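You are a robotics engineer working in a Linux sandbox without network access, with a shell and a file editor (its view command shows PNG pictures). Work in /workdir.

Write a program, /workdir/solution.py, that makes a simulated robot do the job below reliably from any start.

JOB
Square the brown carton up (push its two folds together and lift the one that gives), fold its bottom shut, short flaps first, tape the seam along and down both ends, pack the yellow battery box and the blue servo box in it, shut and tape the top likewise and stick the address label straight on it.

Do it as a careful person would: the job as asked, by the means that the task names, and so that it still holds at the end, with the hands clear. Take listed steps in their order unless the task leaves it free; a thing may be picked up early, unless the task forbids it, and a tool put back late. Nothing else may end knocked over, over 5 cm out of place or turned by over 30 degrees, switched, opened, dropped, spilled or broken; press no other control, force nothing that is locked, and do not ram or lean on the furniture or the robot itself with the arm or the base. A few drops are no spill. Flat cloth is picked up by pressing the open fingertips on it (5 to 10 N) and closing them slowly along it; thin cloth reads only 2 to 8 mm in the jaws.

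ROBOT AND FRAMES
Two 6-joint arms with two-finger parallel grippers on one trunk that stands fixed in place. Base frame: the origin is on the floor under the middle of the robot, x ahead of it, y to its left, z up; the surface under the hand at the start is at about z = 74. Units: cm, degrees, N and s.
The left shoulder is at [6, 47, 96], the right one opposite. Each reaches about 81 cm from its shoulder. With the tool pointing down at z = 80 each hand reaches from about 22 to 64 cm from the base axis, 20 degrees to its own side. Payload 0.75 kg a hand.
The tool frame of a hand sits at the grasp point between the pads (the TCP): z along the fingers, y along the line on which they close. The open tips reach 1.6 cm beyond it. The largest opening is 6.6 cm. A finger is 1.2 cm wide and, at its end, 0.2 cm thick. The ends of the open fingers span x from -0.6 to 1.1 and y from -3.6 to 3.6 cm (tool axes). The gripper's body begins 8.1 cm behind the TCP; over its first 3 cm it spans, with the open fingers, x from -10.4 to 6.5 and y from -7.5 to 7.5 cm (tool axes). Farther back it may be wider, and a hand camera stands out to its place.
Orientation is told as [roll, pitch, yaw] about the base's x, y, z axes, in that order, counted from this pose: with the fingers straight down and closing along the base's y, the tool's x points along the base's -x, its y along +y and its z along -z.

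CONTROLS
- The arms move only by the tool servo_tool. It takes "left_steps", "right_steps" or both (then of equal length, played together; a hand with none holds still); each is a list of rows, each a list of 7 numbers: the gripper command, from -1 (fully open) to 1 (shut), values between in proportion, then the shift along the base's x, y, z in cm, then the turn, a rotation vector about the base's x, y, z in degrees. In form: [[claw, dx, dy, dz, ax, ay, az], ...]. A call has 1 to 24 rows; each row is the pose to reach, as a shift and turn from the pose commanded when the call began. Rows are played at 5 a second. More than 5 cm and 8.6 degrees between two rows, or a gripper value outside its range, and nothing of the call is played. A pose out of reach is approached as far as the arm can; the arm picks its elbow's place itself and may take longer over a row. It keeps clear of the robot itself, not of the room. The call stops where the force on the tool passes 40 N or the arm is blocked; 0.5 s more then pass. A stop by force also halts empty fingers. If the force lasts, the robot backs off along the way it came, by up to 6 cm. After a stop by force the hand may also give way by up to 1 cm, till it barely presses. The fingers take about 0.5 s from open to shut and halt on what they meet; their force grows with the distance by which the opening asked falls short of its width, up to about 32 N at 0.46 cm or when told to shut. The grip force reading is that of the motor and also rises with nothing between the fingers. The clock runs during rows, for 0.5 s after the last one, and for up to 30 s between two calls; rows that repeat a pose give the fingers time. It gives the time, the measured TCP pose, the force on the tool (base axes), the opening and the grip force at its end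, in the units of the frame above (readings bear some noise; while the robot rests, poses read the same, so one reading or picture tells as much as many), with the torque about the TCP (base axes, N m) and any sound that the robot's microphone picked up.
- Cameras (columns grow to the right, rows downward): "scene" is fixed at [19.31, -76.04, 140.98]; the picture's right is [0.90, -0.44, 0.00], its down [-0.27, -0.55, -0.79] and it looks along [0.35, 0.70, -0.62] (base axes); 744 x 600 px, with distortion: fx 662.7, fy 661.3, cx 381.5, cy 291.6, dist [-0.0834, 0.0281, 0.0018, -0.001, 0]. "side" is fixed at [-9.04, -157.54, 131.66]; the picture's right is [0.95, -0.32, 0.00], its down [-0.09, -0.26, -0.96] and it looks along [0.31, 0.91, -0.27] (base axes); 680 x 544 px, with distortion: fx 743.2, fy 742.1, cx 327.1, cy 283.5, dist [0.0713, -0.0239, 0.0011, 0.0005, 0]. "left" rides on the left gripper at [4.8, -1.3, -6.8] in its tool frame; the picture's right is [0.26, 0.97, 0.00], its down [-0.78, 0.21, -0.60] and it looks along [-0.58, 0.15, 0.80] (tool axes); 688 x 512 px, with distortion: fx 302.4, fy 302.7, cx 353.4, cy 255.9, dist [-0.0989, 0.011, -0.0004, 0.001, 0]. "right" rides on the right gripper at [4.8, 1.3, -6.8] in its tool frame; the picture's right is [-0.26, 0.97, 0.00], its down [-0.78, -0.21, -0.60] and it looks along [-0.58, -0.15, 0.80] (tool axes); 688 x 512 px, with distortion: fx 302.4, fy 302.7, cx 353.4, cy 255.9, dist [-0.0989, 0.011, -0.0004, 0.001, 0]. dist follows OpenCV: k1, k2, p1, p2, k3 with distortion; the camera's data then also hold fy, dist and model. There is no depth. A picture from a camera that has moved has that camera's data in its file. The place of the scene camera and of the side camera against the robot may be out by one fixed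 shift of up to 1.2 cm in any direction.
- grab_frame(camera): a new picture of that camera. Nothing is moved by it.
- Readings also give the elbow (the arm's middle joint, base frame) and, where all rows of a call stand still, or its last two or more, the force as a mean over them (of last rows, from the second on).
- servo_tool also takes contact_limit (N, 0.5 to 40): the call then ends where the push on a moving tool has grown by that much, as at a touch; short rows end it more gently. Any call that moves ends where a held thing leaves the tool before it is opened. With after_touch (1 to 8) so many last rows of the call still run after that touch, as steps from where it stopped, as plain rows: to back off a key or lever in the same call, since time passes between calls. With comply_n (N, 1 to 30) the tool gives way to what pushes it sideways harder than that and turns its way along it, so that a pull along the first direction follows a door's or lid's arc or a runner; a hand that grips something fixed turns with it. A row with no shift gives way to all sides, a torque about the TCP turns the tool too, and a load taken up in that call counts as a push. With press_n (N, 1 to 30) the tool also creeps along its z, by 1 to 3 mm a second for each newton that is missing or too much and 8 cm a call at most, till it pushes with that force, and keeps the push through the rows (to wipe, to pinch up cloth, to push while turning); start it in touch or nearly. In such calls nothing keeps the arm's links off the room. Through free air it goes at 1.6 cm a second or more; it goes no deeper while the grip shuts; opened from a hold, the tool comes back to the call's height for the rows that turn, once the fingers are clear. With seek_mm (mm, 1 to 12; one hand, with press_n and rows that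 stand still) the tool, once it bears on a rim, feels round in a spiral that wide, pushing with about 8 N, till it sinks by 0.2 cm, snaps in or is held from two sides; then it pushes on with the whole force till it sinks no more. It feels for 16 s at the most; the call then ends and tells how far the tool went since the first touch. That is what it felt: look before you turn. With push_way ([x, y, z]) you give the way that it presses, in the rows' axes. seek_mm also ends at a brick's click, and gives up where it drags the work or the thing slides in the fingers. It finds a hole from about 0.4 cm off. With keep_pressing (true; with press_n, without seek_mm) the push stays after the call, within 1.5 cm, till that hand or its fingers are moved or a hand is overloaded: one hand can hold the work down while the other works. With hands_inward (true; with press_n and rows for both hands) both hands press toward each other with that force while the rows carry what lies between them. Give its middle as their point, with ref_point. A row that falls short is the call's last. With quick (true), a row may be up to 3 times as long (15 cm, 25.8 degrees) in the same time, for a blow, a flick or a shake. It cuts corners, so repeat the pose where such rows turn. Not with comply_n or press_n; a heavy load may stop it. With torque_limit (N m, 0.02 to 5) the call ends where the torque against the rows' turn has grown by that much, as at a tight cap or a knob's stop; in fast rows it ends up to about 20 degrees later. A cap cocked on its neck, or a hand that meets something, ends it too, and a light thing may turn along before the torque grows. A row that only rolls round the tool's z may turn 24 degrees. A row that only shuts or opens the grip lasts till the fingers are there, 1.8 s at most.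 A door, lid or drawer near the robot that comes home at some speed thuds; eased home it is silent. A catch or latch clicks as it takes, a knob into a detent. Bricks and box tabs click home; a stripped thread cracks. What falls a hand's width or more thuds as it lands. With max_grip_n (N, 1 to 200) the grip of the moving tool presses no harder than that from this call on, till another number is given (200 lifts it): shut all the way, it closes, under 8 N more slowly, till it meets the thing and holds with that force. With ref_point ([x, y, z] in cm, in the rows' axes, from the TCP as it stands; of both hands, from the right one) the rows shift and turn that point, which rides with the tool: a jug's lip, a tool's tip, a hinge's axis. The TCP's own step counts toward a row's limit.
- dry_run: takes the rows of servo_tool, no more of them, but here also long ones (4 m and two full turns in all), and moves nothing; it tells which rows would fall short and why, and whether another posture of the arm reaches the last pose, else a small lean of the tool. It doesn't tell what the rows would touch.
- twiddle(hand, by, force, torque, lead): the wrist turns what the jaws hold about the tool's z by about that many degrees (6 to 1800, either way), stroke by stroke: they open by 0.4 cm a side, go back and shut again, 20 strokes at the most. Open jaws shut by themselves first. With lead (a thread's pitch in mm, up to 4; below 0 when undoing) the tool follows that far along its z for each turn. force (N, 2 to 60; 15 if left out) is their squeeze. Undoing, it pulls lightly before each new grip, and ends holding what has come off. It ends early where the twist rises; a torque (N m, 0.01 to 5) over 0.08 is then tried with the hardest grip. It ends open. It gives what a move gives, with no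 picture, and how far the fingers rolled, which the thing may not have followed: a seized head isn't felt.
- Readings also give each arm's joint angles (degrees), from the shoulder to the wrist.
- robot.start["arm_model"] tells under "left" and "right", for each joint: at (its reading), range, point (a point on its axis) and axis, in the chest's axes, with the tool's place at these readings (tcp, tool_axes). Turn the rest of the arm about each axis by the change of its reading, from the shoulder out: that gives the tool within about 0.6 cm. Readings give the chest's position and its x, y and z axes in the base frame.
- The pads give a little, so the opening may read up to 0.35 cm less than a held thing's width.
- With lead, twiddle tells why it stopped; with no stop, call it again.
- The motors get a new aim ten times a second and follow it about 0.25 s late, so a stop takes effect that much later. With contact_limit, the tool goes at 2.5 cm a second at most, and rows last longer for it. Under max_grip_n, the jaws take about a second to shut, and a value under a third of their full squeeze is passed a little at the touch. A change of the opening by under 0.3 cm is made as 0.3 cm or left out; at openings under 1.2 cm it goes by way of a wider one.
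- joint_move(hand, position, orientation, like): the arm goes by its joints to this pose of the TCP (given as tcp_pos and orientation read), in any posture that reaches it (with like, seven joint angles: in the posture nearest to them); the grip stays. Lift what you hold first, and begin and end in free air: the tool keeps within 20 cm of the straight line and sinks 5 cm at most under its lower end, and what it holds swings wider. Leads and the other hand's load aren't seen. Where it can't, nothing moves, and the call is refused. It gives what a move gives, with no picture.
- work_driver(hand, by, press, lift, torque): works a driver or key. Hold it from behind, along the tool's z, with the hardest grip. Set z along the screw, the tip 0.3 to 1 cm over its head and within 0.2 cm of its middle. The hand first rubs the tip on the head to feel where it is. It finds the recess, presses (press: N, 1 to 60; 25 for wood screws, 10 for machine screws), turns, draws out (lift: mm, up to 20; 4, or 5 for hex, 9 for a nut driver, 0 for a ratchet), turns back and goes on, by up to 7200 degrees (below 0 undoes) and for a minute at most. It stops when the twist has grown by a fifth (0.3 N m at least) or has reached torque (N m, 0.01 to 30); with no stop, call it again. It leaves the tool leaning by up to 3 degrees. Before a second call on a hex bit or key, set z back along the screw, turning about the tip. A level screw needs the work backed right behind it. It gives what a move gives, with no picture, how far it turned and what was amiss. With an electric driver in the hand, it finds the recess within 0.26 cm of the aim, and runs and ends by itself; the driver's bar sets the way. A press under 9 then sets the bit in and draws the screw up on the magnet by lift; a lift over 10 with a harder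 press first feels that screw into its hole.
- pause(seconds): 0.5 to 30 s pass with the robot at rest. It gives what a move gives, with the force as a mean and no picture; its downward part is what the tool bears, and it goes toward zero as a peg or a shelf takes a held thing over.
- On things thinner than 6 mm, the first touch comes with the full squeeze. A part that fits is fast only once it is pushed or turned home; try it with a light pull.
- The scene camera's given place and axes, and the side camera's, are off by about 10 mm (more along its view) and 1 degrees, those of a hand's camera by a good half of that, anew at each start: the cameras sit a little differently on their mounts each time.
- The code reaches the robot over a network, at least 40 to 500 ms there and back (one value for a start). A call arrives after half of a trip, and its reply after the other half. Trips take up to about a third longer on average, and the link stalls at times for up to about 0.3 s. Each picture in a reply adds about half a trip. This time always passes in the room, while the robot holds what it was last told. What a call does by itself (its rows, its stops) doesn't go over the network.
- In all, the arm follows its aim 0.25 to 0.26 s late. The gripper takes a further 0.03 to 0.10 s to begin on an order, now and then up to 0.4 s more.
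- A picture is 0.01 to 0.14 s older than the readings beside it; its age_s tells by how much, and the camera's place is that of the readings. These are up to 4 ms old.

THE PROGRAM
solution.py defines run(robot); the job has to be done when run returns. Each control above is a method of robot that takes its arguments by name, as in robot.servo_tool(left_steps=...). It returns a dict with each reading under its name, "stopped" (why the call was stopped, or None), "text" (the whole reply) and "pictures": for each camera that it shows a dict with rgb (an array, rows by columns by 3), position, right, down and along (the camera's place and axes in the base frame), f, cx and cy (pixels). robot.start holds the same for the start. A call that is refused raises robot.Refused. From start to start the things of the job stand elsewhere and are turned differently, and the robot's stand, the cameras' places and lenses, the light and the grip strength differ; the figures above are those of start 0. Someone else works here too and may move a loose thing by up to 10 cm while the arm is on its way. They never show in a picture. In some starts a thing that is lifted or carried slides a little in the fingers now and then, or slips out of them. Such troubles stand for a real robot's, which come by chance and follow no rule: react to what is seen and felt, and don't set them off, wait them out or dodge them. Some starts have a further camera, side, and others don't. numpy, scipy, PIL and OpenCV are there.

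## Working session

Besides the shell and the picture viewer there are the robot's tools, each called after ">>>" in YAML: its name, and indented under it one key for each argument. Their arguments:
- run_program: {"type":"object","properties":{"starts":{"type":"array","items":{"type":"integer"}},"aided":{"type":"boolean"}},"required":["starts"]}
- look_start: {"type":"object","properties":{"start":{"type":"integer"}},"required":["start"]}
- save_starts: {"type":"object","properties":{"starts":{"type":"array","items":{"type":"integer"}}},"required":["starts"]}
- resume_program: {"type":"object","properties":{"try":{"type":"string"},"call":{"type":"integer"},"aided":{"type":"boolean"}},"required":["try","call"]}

Start 0 reads:
time_s: 0.0
left_tcp_pos: [28.43, 5.75, 105.69]
left_orientation: [0.7, 0.4, -0.1]
left_force: [0.2, 0.4, 1.7]
left_ft_torque: [0.02, 0.02, 0.01]
left_width: 6.59
left_grasp_force: 0.1
left_joint angles: [61.5, 23.9, 0.0, 57.2, 0.0, 99.7, 61.3]
left_elbow: [14.38, 31.51, 120.99]
right_tcp_pos: [37.12, -19.22, 99.55]
right_orientation: [-0.5, 0.5, 0.1]
right_force: [-0.5, -0.4, -0.2]
right_ft_torque: [0.02, -0.01, -0.01]
right_width: 6.59
right_grasp_force: 0.2
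right_joint angles: [41.8, 12.5, 0.0, 86.1, 0.0, 82.2, 41.6]
right_elbow: [15.2, -38.8, 124.0]
chest position: [-0.01, -0.0, 96.02]
chest axes: [[1.0, 0.0, 0.0], [0.0, 1.0, 0.0], [0.0, 0.0, 1.0]]
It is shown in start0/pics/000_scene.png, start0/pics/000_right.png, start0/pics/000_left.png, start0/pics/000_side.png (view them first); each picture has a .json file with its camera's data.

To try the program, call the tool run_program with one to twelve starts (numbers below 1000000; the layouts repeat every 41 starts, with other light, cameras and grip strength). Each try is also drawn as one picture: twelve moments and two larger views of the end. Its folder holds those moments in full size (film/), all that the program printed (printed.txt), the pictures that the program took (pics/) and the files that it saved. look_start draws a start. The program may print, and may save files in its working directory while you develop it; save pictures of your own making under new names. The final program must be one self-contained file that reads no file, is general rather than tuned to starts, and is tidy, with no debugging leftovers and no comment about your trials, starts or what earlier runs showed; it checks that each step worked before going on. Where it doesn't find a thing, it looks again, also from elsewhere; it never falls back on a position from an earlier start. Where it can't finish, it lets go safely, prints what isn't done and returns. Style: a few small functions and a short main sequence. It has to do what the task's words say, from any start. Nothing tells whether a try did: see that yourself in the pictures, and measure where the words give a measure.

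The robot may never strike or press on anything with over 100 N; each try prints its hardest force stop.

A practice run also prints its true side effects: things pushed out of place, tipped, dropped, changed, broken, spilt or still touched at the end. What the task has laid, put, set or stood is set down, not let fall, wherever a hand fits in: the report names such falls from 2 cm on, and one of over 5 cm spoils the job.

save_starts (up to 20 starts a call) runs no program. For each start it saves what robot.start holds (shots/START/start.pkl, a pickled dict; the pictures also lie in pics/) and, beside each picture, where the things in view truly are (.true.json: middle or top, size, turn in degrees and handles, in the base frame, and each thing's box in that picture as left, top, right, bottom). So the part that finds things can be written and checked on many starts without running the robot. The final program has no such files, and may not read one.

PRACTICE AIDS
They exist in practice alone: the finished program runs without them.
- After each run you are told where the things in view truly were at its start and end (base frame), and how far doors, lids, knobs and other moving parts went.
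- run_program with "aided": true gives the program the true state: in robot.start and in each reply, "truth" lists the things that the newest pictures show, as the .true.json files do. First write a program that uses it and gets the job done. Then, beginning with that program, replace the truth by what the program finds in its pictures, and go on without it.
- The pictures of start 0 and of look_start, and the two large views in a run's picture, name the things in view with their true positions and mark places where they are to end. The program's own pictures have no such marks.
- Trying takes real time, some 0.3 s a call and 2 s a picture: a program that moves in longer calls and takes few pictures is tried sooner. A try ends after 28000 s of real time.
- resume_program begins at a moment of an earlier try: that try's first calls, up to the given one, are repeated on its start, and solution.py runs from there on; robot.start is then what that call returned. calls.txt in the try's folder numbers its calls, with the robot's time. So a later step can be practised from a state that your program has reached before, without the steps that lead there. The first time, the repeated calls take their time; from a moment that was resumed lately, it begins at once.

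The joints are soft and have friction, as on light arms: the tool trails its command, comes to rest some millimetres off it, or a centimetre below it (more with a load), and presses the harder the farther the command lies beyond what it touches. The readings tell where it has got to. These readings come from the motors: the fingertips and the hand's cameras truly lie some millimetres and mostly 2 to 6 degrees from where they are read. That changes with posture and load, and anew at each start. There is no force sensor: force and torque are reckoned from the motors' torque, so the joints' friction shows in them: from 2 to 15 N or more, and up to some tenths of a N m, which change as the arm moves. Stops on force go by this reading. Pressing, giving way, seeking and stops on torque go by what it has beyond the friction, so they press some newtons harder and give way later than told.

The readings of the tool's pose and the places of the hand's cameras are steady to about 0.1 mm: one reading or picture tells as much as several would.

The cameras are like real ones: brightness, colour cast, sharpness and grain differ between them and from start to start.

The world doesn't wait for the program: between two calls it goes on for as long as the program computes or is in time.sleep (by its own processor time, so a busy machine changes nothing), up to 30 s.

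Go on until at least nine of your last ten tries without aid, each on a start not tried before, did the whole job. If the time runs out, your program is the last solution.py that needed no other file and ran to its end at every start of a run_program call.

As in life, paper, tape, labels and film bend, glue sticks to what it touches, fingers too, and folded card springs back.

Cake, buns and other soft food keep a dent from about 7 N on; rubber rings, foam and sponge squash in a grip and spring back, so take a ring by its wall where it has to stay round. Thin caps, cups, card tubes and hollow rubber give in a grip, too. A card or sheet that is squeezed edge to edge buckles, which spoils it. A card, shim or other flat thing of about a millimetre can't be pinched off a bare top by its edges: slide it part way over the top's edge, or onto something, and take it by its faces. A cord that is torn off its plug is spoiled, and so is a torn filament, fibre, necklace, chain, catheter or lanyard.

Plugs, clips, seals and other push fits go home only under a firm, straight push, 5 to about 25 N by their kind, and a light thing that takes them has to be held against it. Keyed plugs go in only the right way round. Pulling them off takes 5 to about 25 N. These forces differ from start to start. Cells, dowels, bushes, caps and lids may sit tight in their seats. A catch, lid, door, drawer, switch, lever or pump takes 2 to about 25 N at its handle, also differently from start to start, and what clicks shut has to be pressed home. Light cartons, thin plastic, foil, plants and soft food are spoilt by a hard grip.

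```bash
cd /workdir; ls -laR . | head -50; cat start0/pics/*.json; nproc; free -g; python3 -V
```

```text
.:
total 16
drwxr-xr-x  4 agent agent 4096 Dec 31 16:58 .
drwxr-xr-x 22 root  root  4096 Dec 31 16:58 ..
drwxr-xr-x  2 agent agent 4096 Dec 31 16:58 pics
drwxr-xr-x  3 agent agent 4096 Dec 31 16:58 start0

./pics:
total 8
drwxr-xr-x 2 agent agent 4096 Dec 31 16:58 .
drwxr-xr-x 4 agent agent 4096 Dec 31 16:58 ..

./start0:
total 12
drwxr-xr-x 3 agent agent 4096 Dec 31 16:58 .
drwxr-xr-x 4 agent agent 4096 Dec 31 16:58 ..
drwxr-xr-x 2 agent agent 4096 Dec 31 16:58 pics

./start0/pics:
total 2056
drwxr-xr-x 2 agent agent   4096 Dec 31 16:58 .
drwxr-xr-x 3 agent agent   4096 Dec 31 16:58 ..
-rw-r--r-- 1 agent agent    268 Jan  1  1970 000_left.json
-rw-r--r-- 1 agent agent 422807 Jan  1  1970 000_left.png
-rw-r--r-- 1 agent agent    276 Jan  1  1970 000_right.json
-rw-r--r-- 1 agent agent 502232 Jan  1  1970 000_right.png
-rw-r--r-- 1 agent agent    274 Jan  1  1970 000_scene.json
-rw-r--r-- 1 agent agent 586277 Jan  1  1970 000_scene.png
-rw-r--r-- 1 agent agent    276 Jan  1  1970 000_side.json
-rw-r--r-- 1 agent agent 557728 Jan  1  1970 000_side.png
{"position": [23.61, 4.27, 112.51], "right": [-0.2534, 0.9672, 0.0134], "down": [0.78, 0.1961, 0.5942], "along": [0.5721, 0.161, -0.8042], "f": 302.4, "cx": 353.4, "cy": 255.9, "fy": 302.7, "dist": [-0.0989, 0.011, -0.0004, 0.001, 0], "model": "radial", "age_s": 0.02}{"position": [32.48, -17.89, 106.41], "right": [0.2552, 0.9668, -0.0108], "down": [0.7805, -0.1993, 0.5925], "along": [0.5707, -0.1597, -0.8055], "f": 302.4, "cx": 353.4, "cy": 255.9, "fy": 302.7, "dist": [-0.0989, 0.011, -0.0004, 0.001, 0], "model": "radial", "age_s": 0.046}{"position": [19.31, -76.04, 140.98], "right": [0.8961, -0.4438, 0.0], "down": [-0.2746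, -0.5545, -0.7856], "along": [0.3487, 0.704, -0.6188], "f": 662.7, "cx": 381.5, "cy": 291.6, "fy": 661.3, "dist": [-0.0834, 0.0281, 0.0018, -0.001, 0], "model": "radial", "age_s": 0.039}{"position": [-9.04, -157.54, 131.66], "right": [0.9468, -0.3219, 0.0], "down": [-0.0882, -0.2593, -0.9618], "along": [0.3096, 0.9106, -0.2738], "f": 743.2, "cx": 327.1, "cy": 283.5, "fy": 742.1, "dist": [0.0713, -0.0239, 0.0011, 0.0005, 0], "model": "radial", "age_s": 0.029}2
               total        used        free      shared  buff/cache   available
Mem:               3           0           3           0           0           3
Swap:              0           0           0
Python 3.13.15
```

View /workdir/start0/pics/000_scene.png

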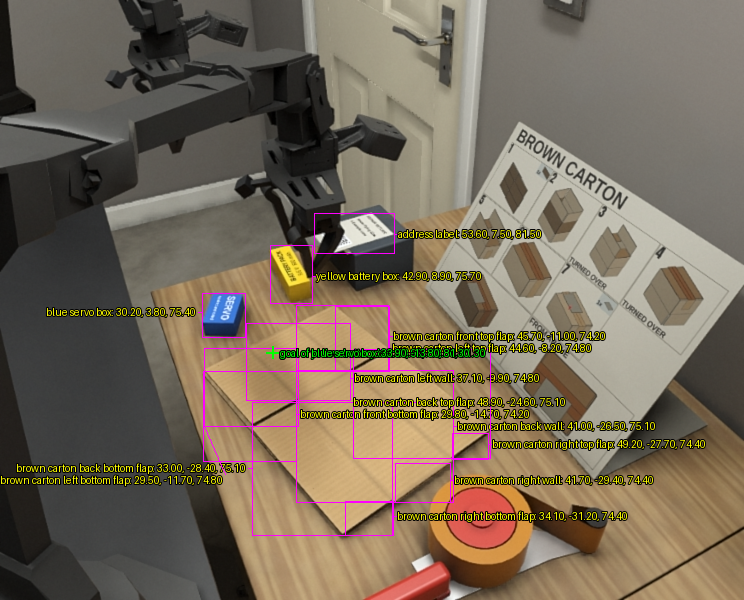

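View /workdir/start0/pics/000_right.png

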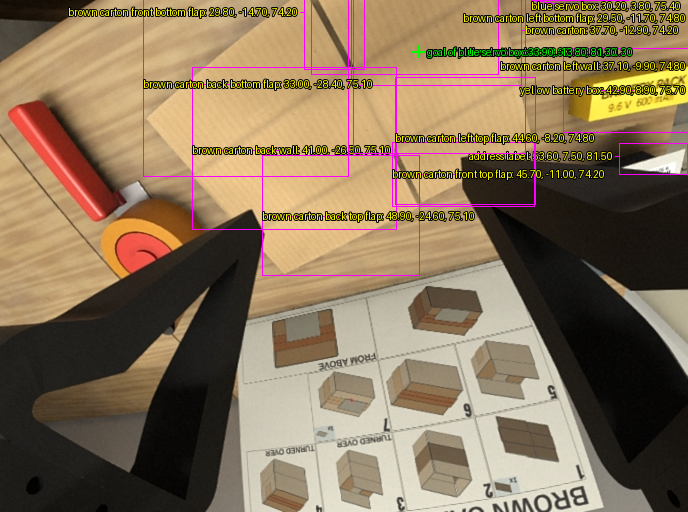

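View /workdir/start0/pics/000_left.png

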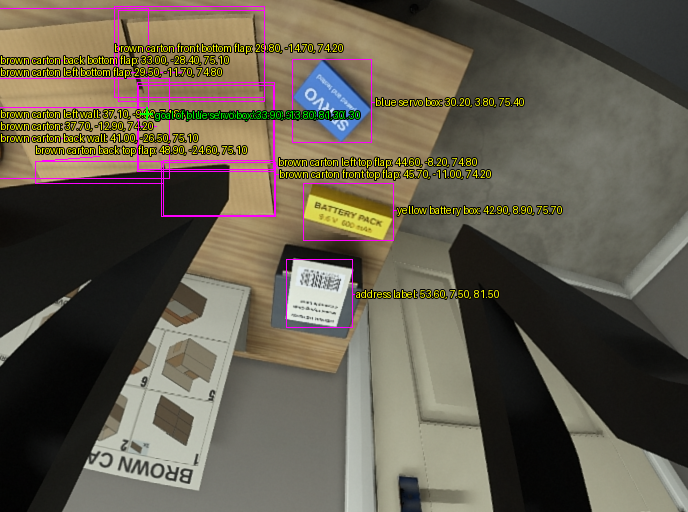

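View /workdir/start0/pics/000_side.png

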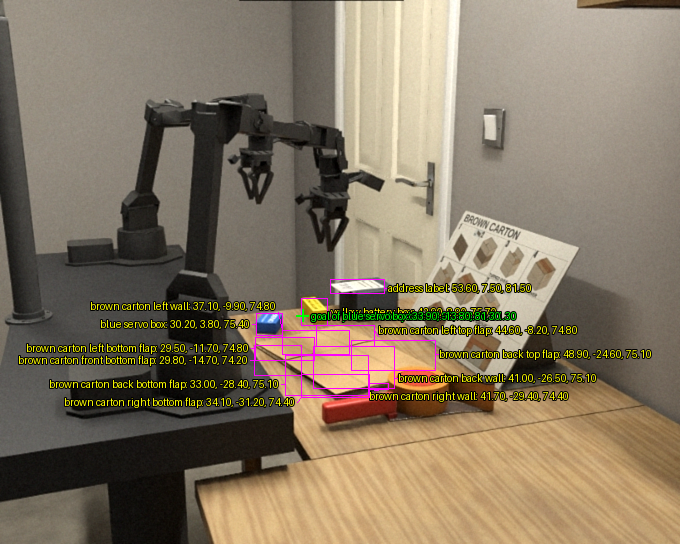

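>>> save_starts:
  starts: [0,1,2,3,4,5,6,7,8,9,10,11,12,13,14,15,16,17,18,19]

```text
shots/0: start.pkl, pics/000_scene.true.json, pics/000_right.true.json, pics/000_left.true.json, pics/000_side.true.json
shots/1: start.pkl, pics/000_scene.true.json, pics/000_right.true.json, pics/000_left.true.json, pics/000_side.true.json
shots/2: start.pkl, pics/000_scene.true.json, pics/000_right.true.json, pics/000_left.true.json, pics/000_side.true.json
shots/3: start.pkl, pics/000_scene.true.json, pics/000_right.true.json, pics/000_left.true.json, pics/000_side.true.json
shots/4: start.pkl, pics/000_scene.true.json, pics/000_right.true.json, pics/000_left.true.json, pics/000_side.true.json
shots/5: start.pkl, pics/000_scene.true.json, pics/000_right.true.json, pics/000_left.true.json, pics/000_side.true.json
shots/6: start.pkl, pics/000_scene.true.json, pics/000_right.true.json, pics/000_left.true.json, pics/000_side.true.json
shots/7: start.pkl, pics/000_scene.true.json, pics/000_right.true.json, pics/000_left.true.json, pics/000_side.true.json
shots/8: start.pkl, pics/000_scene.true.json, pics/000_right.true.json, pics/000_left.true.json, pics/000_side.true.json
shots/9: start.pkl, pics/000_scene.true.json, pics/000_right.true.json, pics/000_left.true.json, pics/000_side.true.json
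shots/10: start.pkl, pics/000_scene.true.json, pics/000_right.true.json, pics/000_left.true.json, pics/000_side.true.json
shots/11: start.pkl, pics/000_scene.true.json, pics/000_right.true.json, pics/000_left.true.json, pics/000_side.true.json
shots/12: start.pkl, pics/000_scene.true.json, pics/000_right.true.json, pics/000_left.true.json, pics/000_side.true.json
shots/13: start.pkl, pics/000_scene.true.json, pics/000_right.true.json, pics/000_left.true.json, pics/000_side.true.json
shots/14: start.pkl, pics/000_scene.true.json, pics/000_right.true.json, pics/000_left.true.json, pics/000_side.true.json
shots/15: start.pkl, pics/000_scene.true.json, pics/000_right.true.json, pics/000_left.true.json, pics/000_side.true.json
shots/16: start.pkl, pics/000_scene.true.json, pics/000_right.true.json, pics/000_left.true.json, pics/000_side.true.json
shots/17: start.pkl, pics/000_scene.true.json, pics/000_right.true.json, pics/000_left.true.json, pics/000_side.true.json
shots/18: start.pkl, pics/000_scene.true.json, pics/000_right.true.json, pics/000_left.true.json, pics/000_side.true.json
shots/19: start.pkl, pics/000_scene.true.json, pics/000_right.true.json, pics/000_left.true.json, pics/000_side.true.json
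```

>>> save_starts:
  starts: [20,21,22,23,24,25,26,27,28,29,30,31,32,33,34,35,36,37,38,39]

```text
shots/20: start.pkl, pics/000_scene.true.json, pics/000_right.true.json, pics/000_left.true.json, pics/000_side.true.json
shots/21: start.pkl, pics/000_scene.true.json, pics/000_right.true.json, pics/000_left.true.json, pics/000_side.true.json
shots/22: start.pkl, pics/000_scene.true.json, pics/000_right.true.json, pics/000_left.true.json, pics/000_side.true.json
shots/23: start.pkl, pics/000_scene.true.json, pics/000_right.true.json, pics/000_left.true.json, pics/000_side.true.json
shots/24: start.pkl, pics/000_scene.true.json, pics/000_right.true.json, pics/000_left.true.json, pics/000_side.true.json
shots/25: start.pkl, pics/000_scene.true.json, pics/000_right.true.json, pics/000_left.true.json, pics/000_side.true.json
shots/26: start.pkl, pics/000_scene.true.json, pics/000_right.true.json, pics/000_left.true.json, pics/000_side.true.json
shots/27: start.pkl, pics/000_scene.true.json, pics/000_right.true.json, pics/000_left.true.json, pics/000_side.true.json
shots/28: start.pkl, pics/000_scene.true.json, pics/000_right.true.json, pics/000_left.true.json, pics/000_side.true.json
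shots/29: start.pkl, pics/000_scene.true.json, pics/000_right.true.json, pics/000_left.true.json, pics/000_side.true.json
shots/30: start.pkl, pics/000_scene.true.json, pics/000_right.true.json, pics/000_left.true.json, pics/000_side.true.json
shots/31: start.pkl, pics/000_scene.true.json, pics/000_right.true.json, pics/000_left.true.json, pics/000_side.true.json
shots/32: start.pkl, pics/000_scene.true.json, pics/000_right.true.json, pics/000_left.true.json, pics/000_side.true.json
shots/33: start.pkl, pics/000_scene.true.json, pics/000_right.true.json, pics/000_left.true.json, pics/000_side.true.json
shots/34: start.pkl, pics/000_scene.true.json, pics/000_right.true.json, pics/000_left.true.json, pics/000_side.true.json
shots/35: start.pkl, pics/000_scene.true.json, pics/000_right.true.json, pics/000_left.true.json, pics/000_side.true.json
shots/36: start.pkl, pics/000_scene.true.json, pics/000_right.true.json, pics/000_left.true.json, pics/000_side.true.json
shots/37: start.pkl, pics/000_scene.true.json, pics/000_right.true.json, pics/000_left.true.json, pics/000_side.true.json
shots/38: start.pkl, pics/000_scene.true.json, pics/000_right.true.json, pics/000_left.true.json, pics/000_side.true.json
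shots/39: start.pkl, pics/000_scene.true.json, pics/000_right.true.json, pics/000_left.true.json, pics/000_side.true.json
```

```bash
cd /workdir; ls shots/0 shots/0/pics; cat shots/0/pics/000_scene.true.json; python3 -c "
import pickle
d=pickle.load(open('shots/0/start.pkl','rb'))
for k,v in d.items():
    if k=='pictures':
        for c,p in v.items(): print(c,{a:(b.shape if hasattr(b,'shape') else b) for a,b in p.items()})
    else: print(k,':',v)
"; pip list 2>/dev/null
```

```text
shots/0:
pics
start.pkl

shots/0/pics:
000_left.json
000_left.png
000_left.true.json
000_right.json
000_right.png
000_right.true.json
000_scene.json
000_scene.png
000_scene.true.json
000_side.json
000_side.png
000_side.true.json
{"time_s": 0.0, "things": [{"name": "brown carton", "centre": [37.7, -12.9, 74.2], "size": [20.0, 9.1, 0.4], "yaw": -77.0, "tilt": 0, "foot_top_z": [74.0, 74.3]}, {"name": "yellow battery box", "centre": [42.9, 8.9, 75.7], "size": [11.0, 3.5, 3.5], "yaw": 88.0, "tilt": 0, "foot_top_z": [74.0, 77.5], "box": [270, 245, 312, 303]}, {"name": "brown carton inside", "top": [33.9, -13.8, 81.3], "size": [18.8, 12.8], "yaw": -77.0}, {"name": "blue servo box", "centre": [30.2, 3.8, 75.4], "size": [7.0, 4.8, 2.8], "yaw": -118.0, "tilt": 0, "foot_top_z": [74.0, 76.8], "box": [202, 293, 245, 337]}, {"name": "address label", "centre": [53.6, 7.5, 81.5], "size": [7.6, 11.4, 0.0], "yaw": -87.0, "tilt": 0, "foot_top_z": [81.4, 81.6], "box": [314, 213, 394, 253]}, {"name": "brown carton back wall", "centre": [41.0, -26.5, 75.1], "moves": "turns", "axis": [-0.97, -0.23, 0.0], "pivot": [43.2, -36.2, 74.9], "now": 178.0, "shut_open": [90.0, 0.0], "box": [296, 370, 453, 502]}, {"name": "brown carton left wall", "centre": [37.1, -9.9, 74.8], "moves": "turns", "axis": [-0.97, -0.23, 0.0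], "pivot": [38.7, -16.8, 74.9], "now": 2.0, "shut_open": [90.0, 0.0], "box": [246, 323, 350, 400]}, {"name": "brown carton back bottom flap", "centre": [33.0, -28.4, 75.1], "handles": [[31.1, -32.1, 75.1]], "moves": "turns", "axis": [0.23, -0.97, 0.0], "pivot": [36.5, -27.5, 75.1], "now": 0.0, "shut_open": [90.0, 0.0], "box": [252, 402, 392, 535]}, {"name": "brown carton front bottom flap", "centre": [29.8, -14.7, 74.2], "handles": [[26.4, -12.2, 74.2]], "moves": "turns", "axis": [-0.23, 0.97, 0.0], "pivot": [33.3, -13.9, 74.2], "now": 0.0, "shut_open": [90.0, 0.0], "box": [203, 371, 296, 461]}, {"name": "brown carton left bottom flap", "centre": [29.5, -11.7, 74.8], "handles": [[27.4, -14.5, 74.9]], "moves": "turns", "axis": [0.23, -0.97, 0.03], "pivot": [33.0, -10.9, 74.8], "now": 0.0, "shut_open": [90.0, 0.0], "box": [204, 348, 298, 426]}, {"name": "brown carton right wall", "centre": [41.7, -29.4, 74.4], "moves": "turns", "axis": [-0.97, -0.23, 0.0], "pivot": [40.0, -22.6, 74.3], "now": 2.0, "shut_open": [90.0, 0.0], "box": [395, 463, 450, 502]}, {"name": "brown carton back top flap", "centre": [48.9, -24.6, 75.1], "handles": [[51.5, -24.0, 75.1]], "moves": "turns", "axis": [-0.23, 0.97, 0.0], "pivot": [45.4, -25.4, 75.1], "now": 0.0, "shut_open": [90.0, 0.0], "box": [353, 349, 490, 458]}, {"name": "brown carton front top flap", "centre": [45.7, -11.0, 74.2], "handles": [[48.3, -10.4, 74.2]], "moves": "turns", "axis": [0.23, -0.97, 0.0], "pivot": [42.2, -11.8, 74.2], "now": 0.0, "shut_open": [90.0, 0.0], "box": [335, 306, 389, 371]}, {"name": "brown carton left top flap", "centre": [44.6, -8.2, 74.8], "handles": [[47.3, -7.5, 74.8]], "moves": "turns", "axis": [-0.23, 0.97, -0.03], "pivot": [41.1, -9.0, 74.8], "now": 0.0, "shut_open": [90.0, 0.0], "box": [296, 305, 388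, 371]}, {"name": "brown carton right bottom flap", "centre": [34.1, -31.2, 74.4], "handles": [[30.9, -29.7, 74.3]], "moves": "turns", "axis": [-0.23, 0.97, -0.03], "pivot": [37.6, -30.4, 74.4], "now": -0.0, "shut_open": [90.0, 0.0], "box": [345, 501, 393, 535]}, {"name": "brown carton right top flap", "centre": [49.2, -27.7, 74.4], "handles": [[51.8, -27.0, 74.4]], "moves": "turns", "axis": [0.23, -0.97, 0.03], "pivot": [45.7, -28.5, 74.4], "now": -0.0, "shut_open": [90.0, 0.0], "box": [452, 433, 488, 459]}]}stopped : None
text : time_s: 0.0
left_tcp_pos: [28.43, 5.75, 105.69]
left_orientation: [0.7, 0.4, -0.1]
left_force: [0.2, 0.4, 1.7]
left_ft_torque: [0.02, 0.02, 0.01]
left_width: 6.59
left_grasp_force: 0.1
left_joint angles: [61.5, 23.9, 0.0, 57.2, 0.0, 99.7, 61.3]
left_elbow: [14.38, 31.51, 120.99]
right_tcp_pos: [37.12, -19.22, 99.55]
right_orientation: [-0.5, 0.5, 0.1]
right_force: [-0.5, -0.4, -0.2]
right_ft_torque: [0.02, -0.01, -0.01]
right_width: 6.59
right_grasp_force: 0.2
right_joint angles: [41.8, 12.5, 0.0, 86.1, 0.0, 82.2, 41.6]
right_elbow: [15.2, -38.8, 124.0]
chest position: [-0.01, -0.0, 96.02]
chest axes: [[1.0, 0.0, 0.0], [0.0, 1.0, 0.0], [0.0, 0.0, 1.0]]
time_s : 0.0
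left_tcp_pos : [28.43, 5.75, 105.69]
left_orientation : [0.7, 0.4, -0.1]
left_force : [0.2, 0.4, 1.7]
left_ft_torque : [0.02, 0.02, 0.01]
left_width : 6.59
left_grasp_force : 0.1
left_joint angles : [61.5, 23.9, 0.0, 57.2, 0.0, 99.7, 61.3]
left_elbow : [14.38, 31.51, 120.99]
right_tcp_pos : [37.12, -19.22, 99.55]
right_orientation : [-0.5, 0.5, 0.1]
right_force : [-0.5, -0.4, -0.2]
right_ft_torque : [0.02, -0.01, -0.01]
right_width : 6.59
right_grasp_force : 0.2
right_joint angles : [41.8, 12.5, 0.0, 86.1, 0.0, 82.2, 41.6]
right_elbow : [15.2, -38.8, 124.0]
chest position : [-0.01, -0.0, 96.02]
chest axes : [[1.0, 0.0, 0.0], [0.0, 1.0, 0.0], [0.0, 0.0, 1.0]]
scene {'position': (3,), 'right': (3,), 'down': (3,), 'along': (3,), 'f': 662.7, 'cx': 381.5, 'cy': 291.6, 'fy': 661.3, 'dist': (5,), 'model': 'radial', 'age_s': 0.039, 'rgb': (600, 744, 3)}
right {'position': (3,), 'right': (3,), 'down': (3,), 'along': (3,), 'f': 302.4, 'cx': 353.4, 'cy': 255.9, 'fy': 302.7, 'dist': (5,), 'model': 'radial', 'age_s': 0.046, 'rgb': (512, 688, 3)}
left {'position': (3,), 'right': (3,), 'down': (3,), 'along': (3,), 'f': 302.4, 'cx': 353.4, 'cy': 255.9, 'fy': 302.7, 'dist': (5,), 'model': 'radial', 'age_s': 0.02, 'rgb': (512, 688, 3)}
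side {'position': (3,), 'right': (3,), 'down': (3,), 'along': (3,), 'f': 743.2, 'cx': 327.1, 'cy': 283.5, 'fy': 742.1, 'dist': (5,), 'model': 'radial', 'age_s': 0.029, 'rgb': (544, 680, 3)}
arm_model : {'left': {'at': [61.46, 23.91, 0.0, 57.21, 0.03, 99.71, 61.32], 'range': [[-175.0, 175.0], [-104.0, 70.0], [0.0, 0.0], [2.0, 178.0], [-175.0, 175.0], [-105.0, 126.0], [-175.0, 175.0]], 'point': [[6.0, 47.0, -4.8], [6.0, 47.0, 0.0], [6.0, 47.0, 0.0], [14.41, 31.54, 25.01], [23.85, 14.18, 28.1], [28.57, 5.5, 29.64], [28.49, 5.63, 19.17]], 'axis': [[0.0, 0.0, -1.0], [0.8785, 0.4778, 0.0], [0.0, 0.0, 0.0], [0.8785, 0.4778, 0.0], [-0.4721, 0.8679, -0.1544], [0.8785, 0.4777, -0.0006], [0.0074, -0.0124, 0.9999]], 'slides': [False, False, False, False, False, False, False], 'tcp': [28.43, 5.75, 9.67], 'tool_axes': [[-1.0, 0.0016, 0.0066], [0.0017, 0.9999, 0.0124], [-0.0066, 0.0124, -0.9999]]}, 'right': {'at': [41.78, 12.47, 0.0, 86.11, -0.05, 82.16, 41.64], 'range': [[-175.0, 175.0], [-104.0, 70.0], [0.0, 0.0], [2.0, 178.0], [-175.0, 175.0], [-105.0, 126.0], [-175.0, 175.0]], 'point': [[6.0, -47.0, -4.81], [6.0, -47.0, 0.0], [6.0, -47.0, 0.0], [15.17, -38.81, 28.01], [29.92, -25.63, 25.02], [37.29, -19.05, 23.53], [37.2, -19.14, 13.06]], 'axis': [[0.0, 0.0, 1.0], [-0.6662, 0.7458, 0.0], [0.0, 0.0, 0.0], [-0.6662, 0.7458, 0.0], [0.7374, 0.6588, -0.1492], [-0.6663, 0.7457, -0.0008], [-0.0091, -0.0092, -0.9999]], 'slides': [False, False, False, False, False, False, False], 'tcp': [37.12, -19.23, 3.56], 'tool_axes': [[-1.0, -0.0016, 0.0083], [-0.0016, 1.0, -0.0092], [-0.0083, -0.0092, -0.9999]]}}
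```

>>> save_starts:
  starts: [40,41,42,82]

```text
shots/40: start.pkl, pics/000_scene.true.json, pics/000_right.true.json, pics/000_left.true.json, pics/000_side.true.json
shots/41: start.pkl, pics/000_scene.true.json, pics/000_right.true.json, pics/000_left.true.json, pics/000_side.true.json
shots/42: start.pkl, pics/000_scene.true.json, pics/000_right.true.json, pics/000_left.true.json, pics/000_side.true.json
shots/82: start.pkl, pics/000_scene.true.json, pics/000_right.true.json, pics/000_left.true.json, pics/000_side.true.json
```

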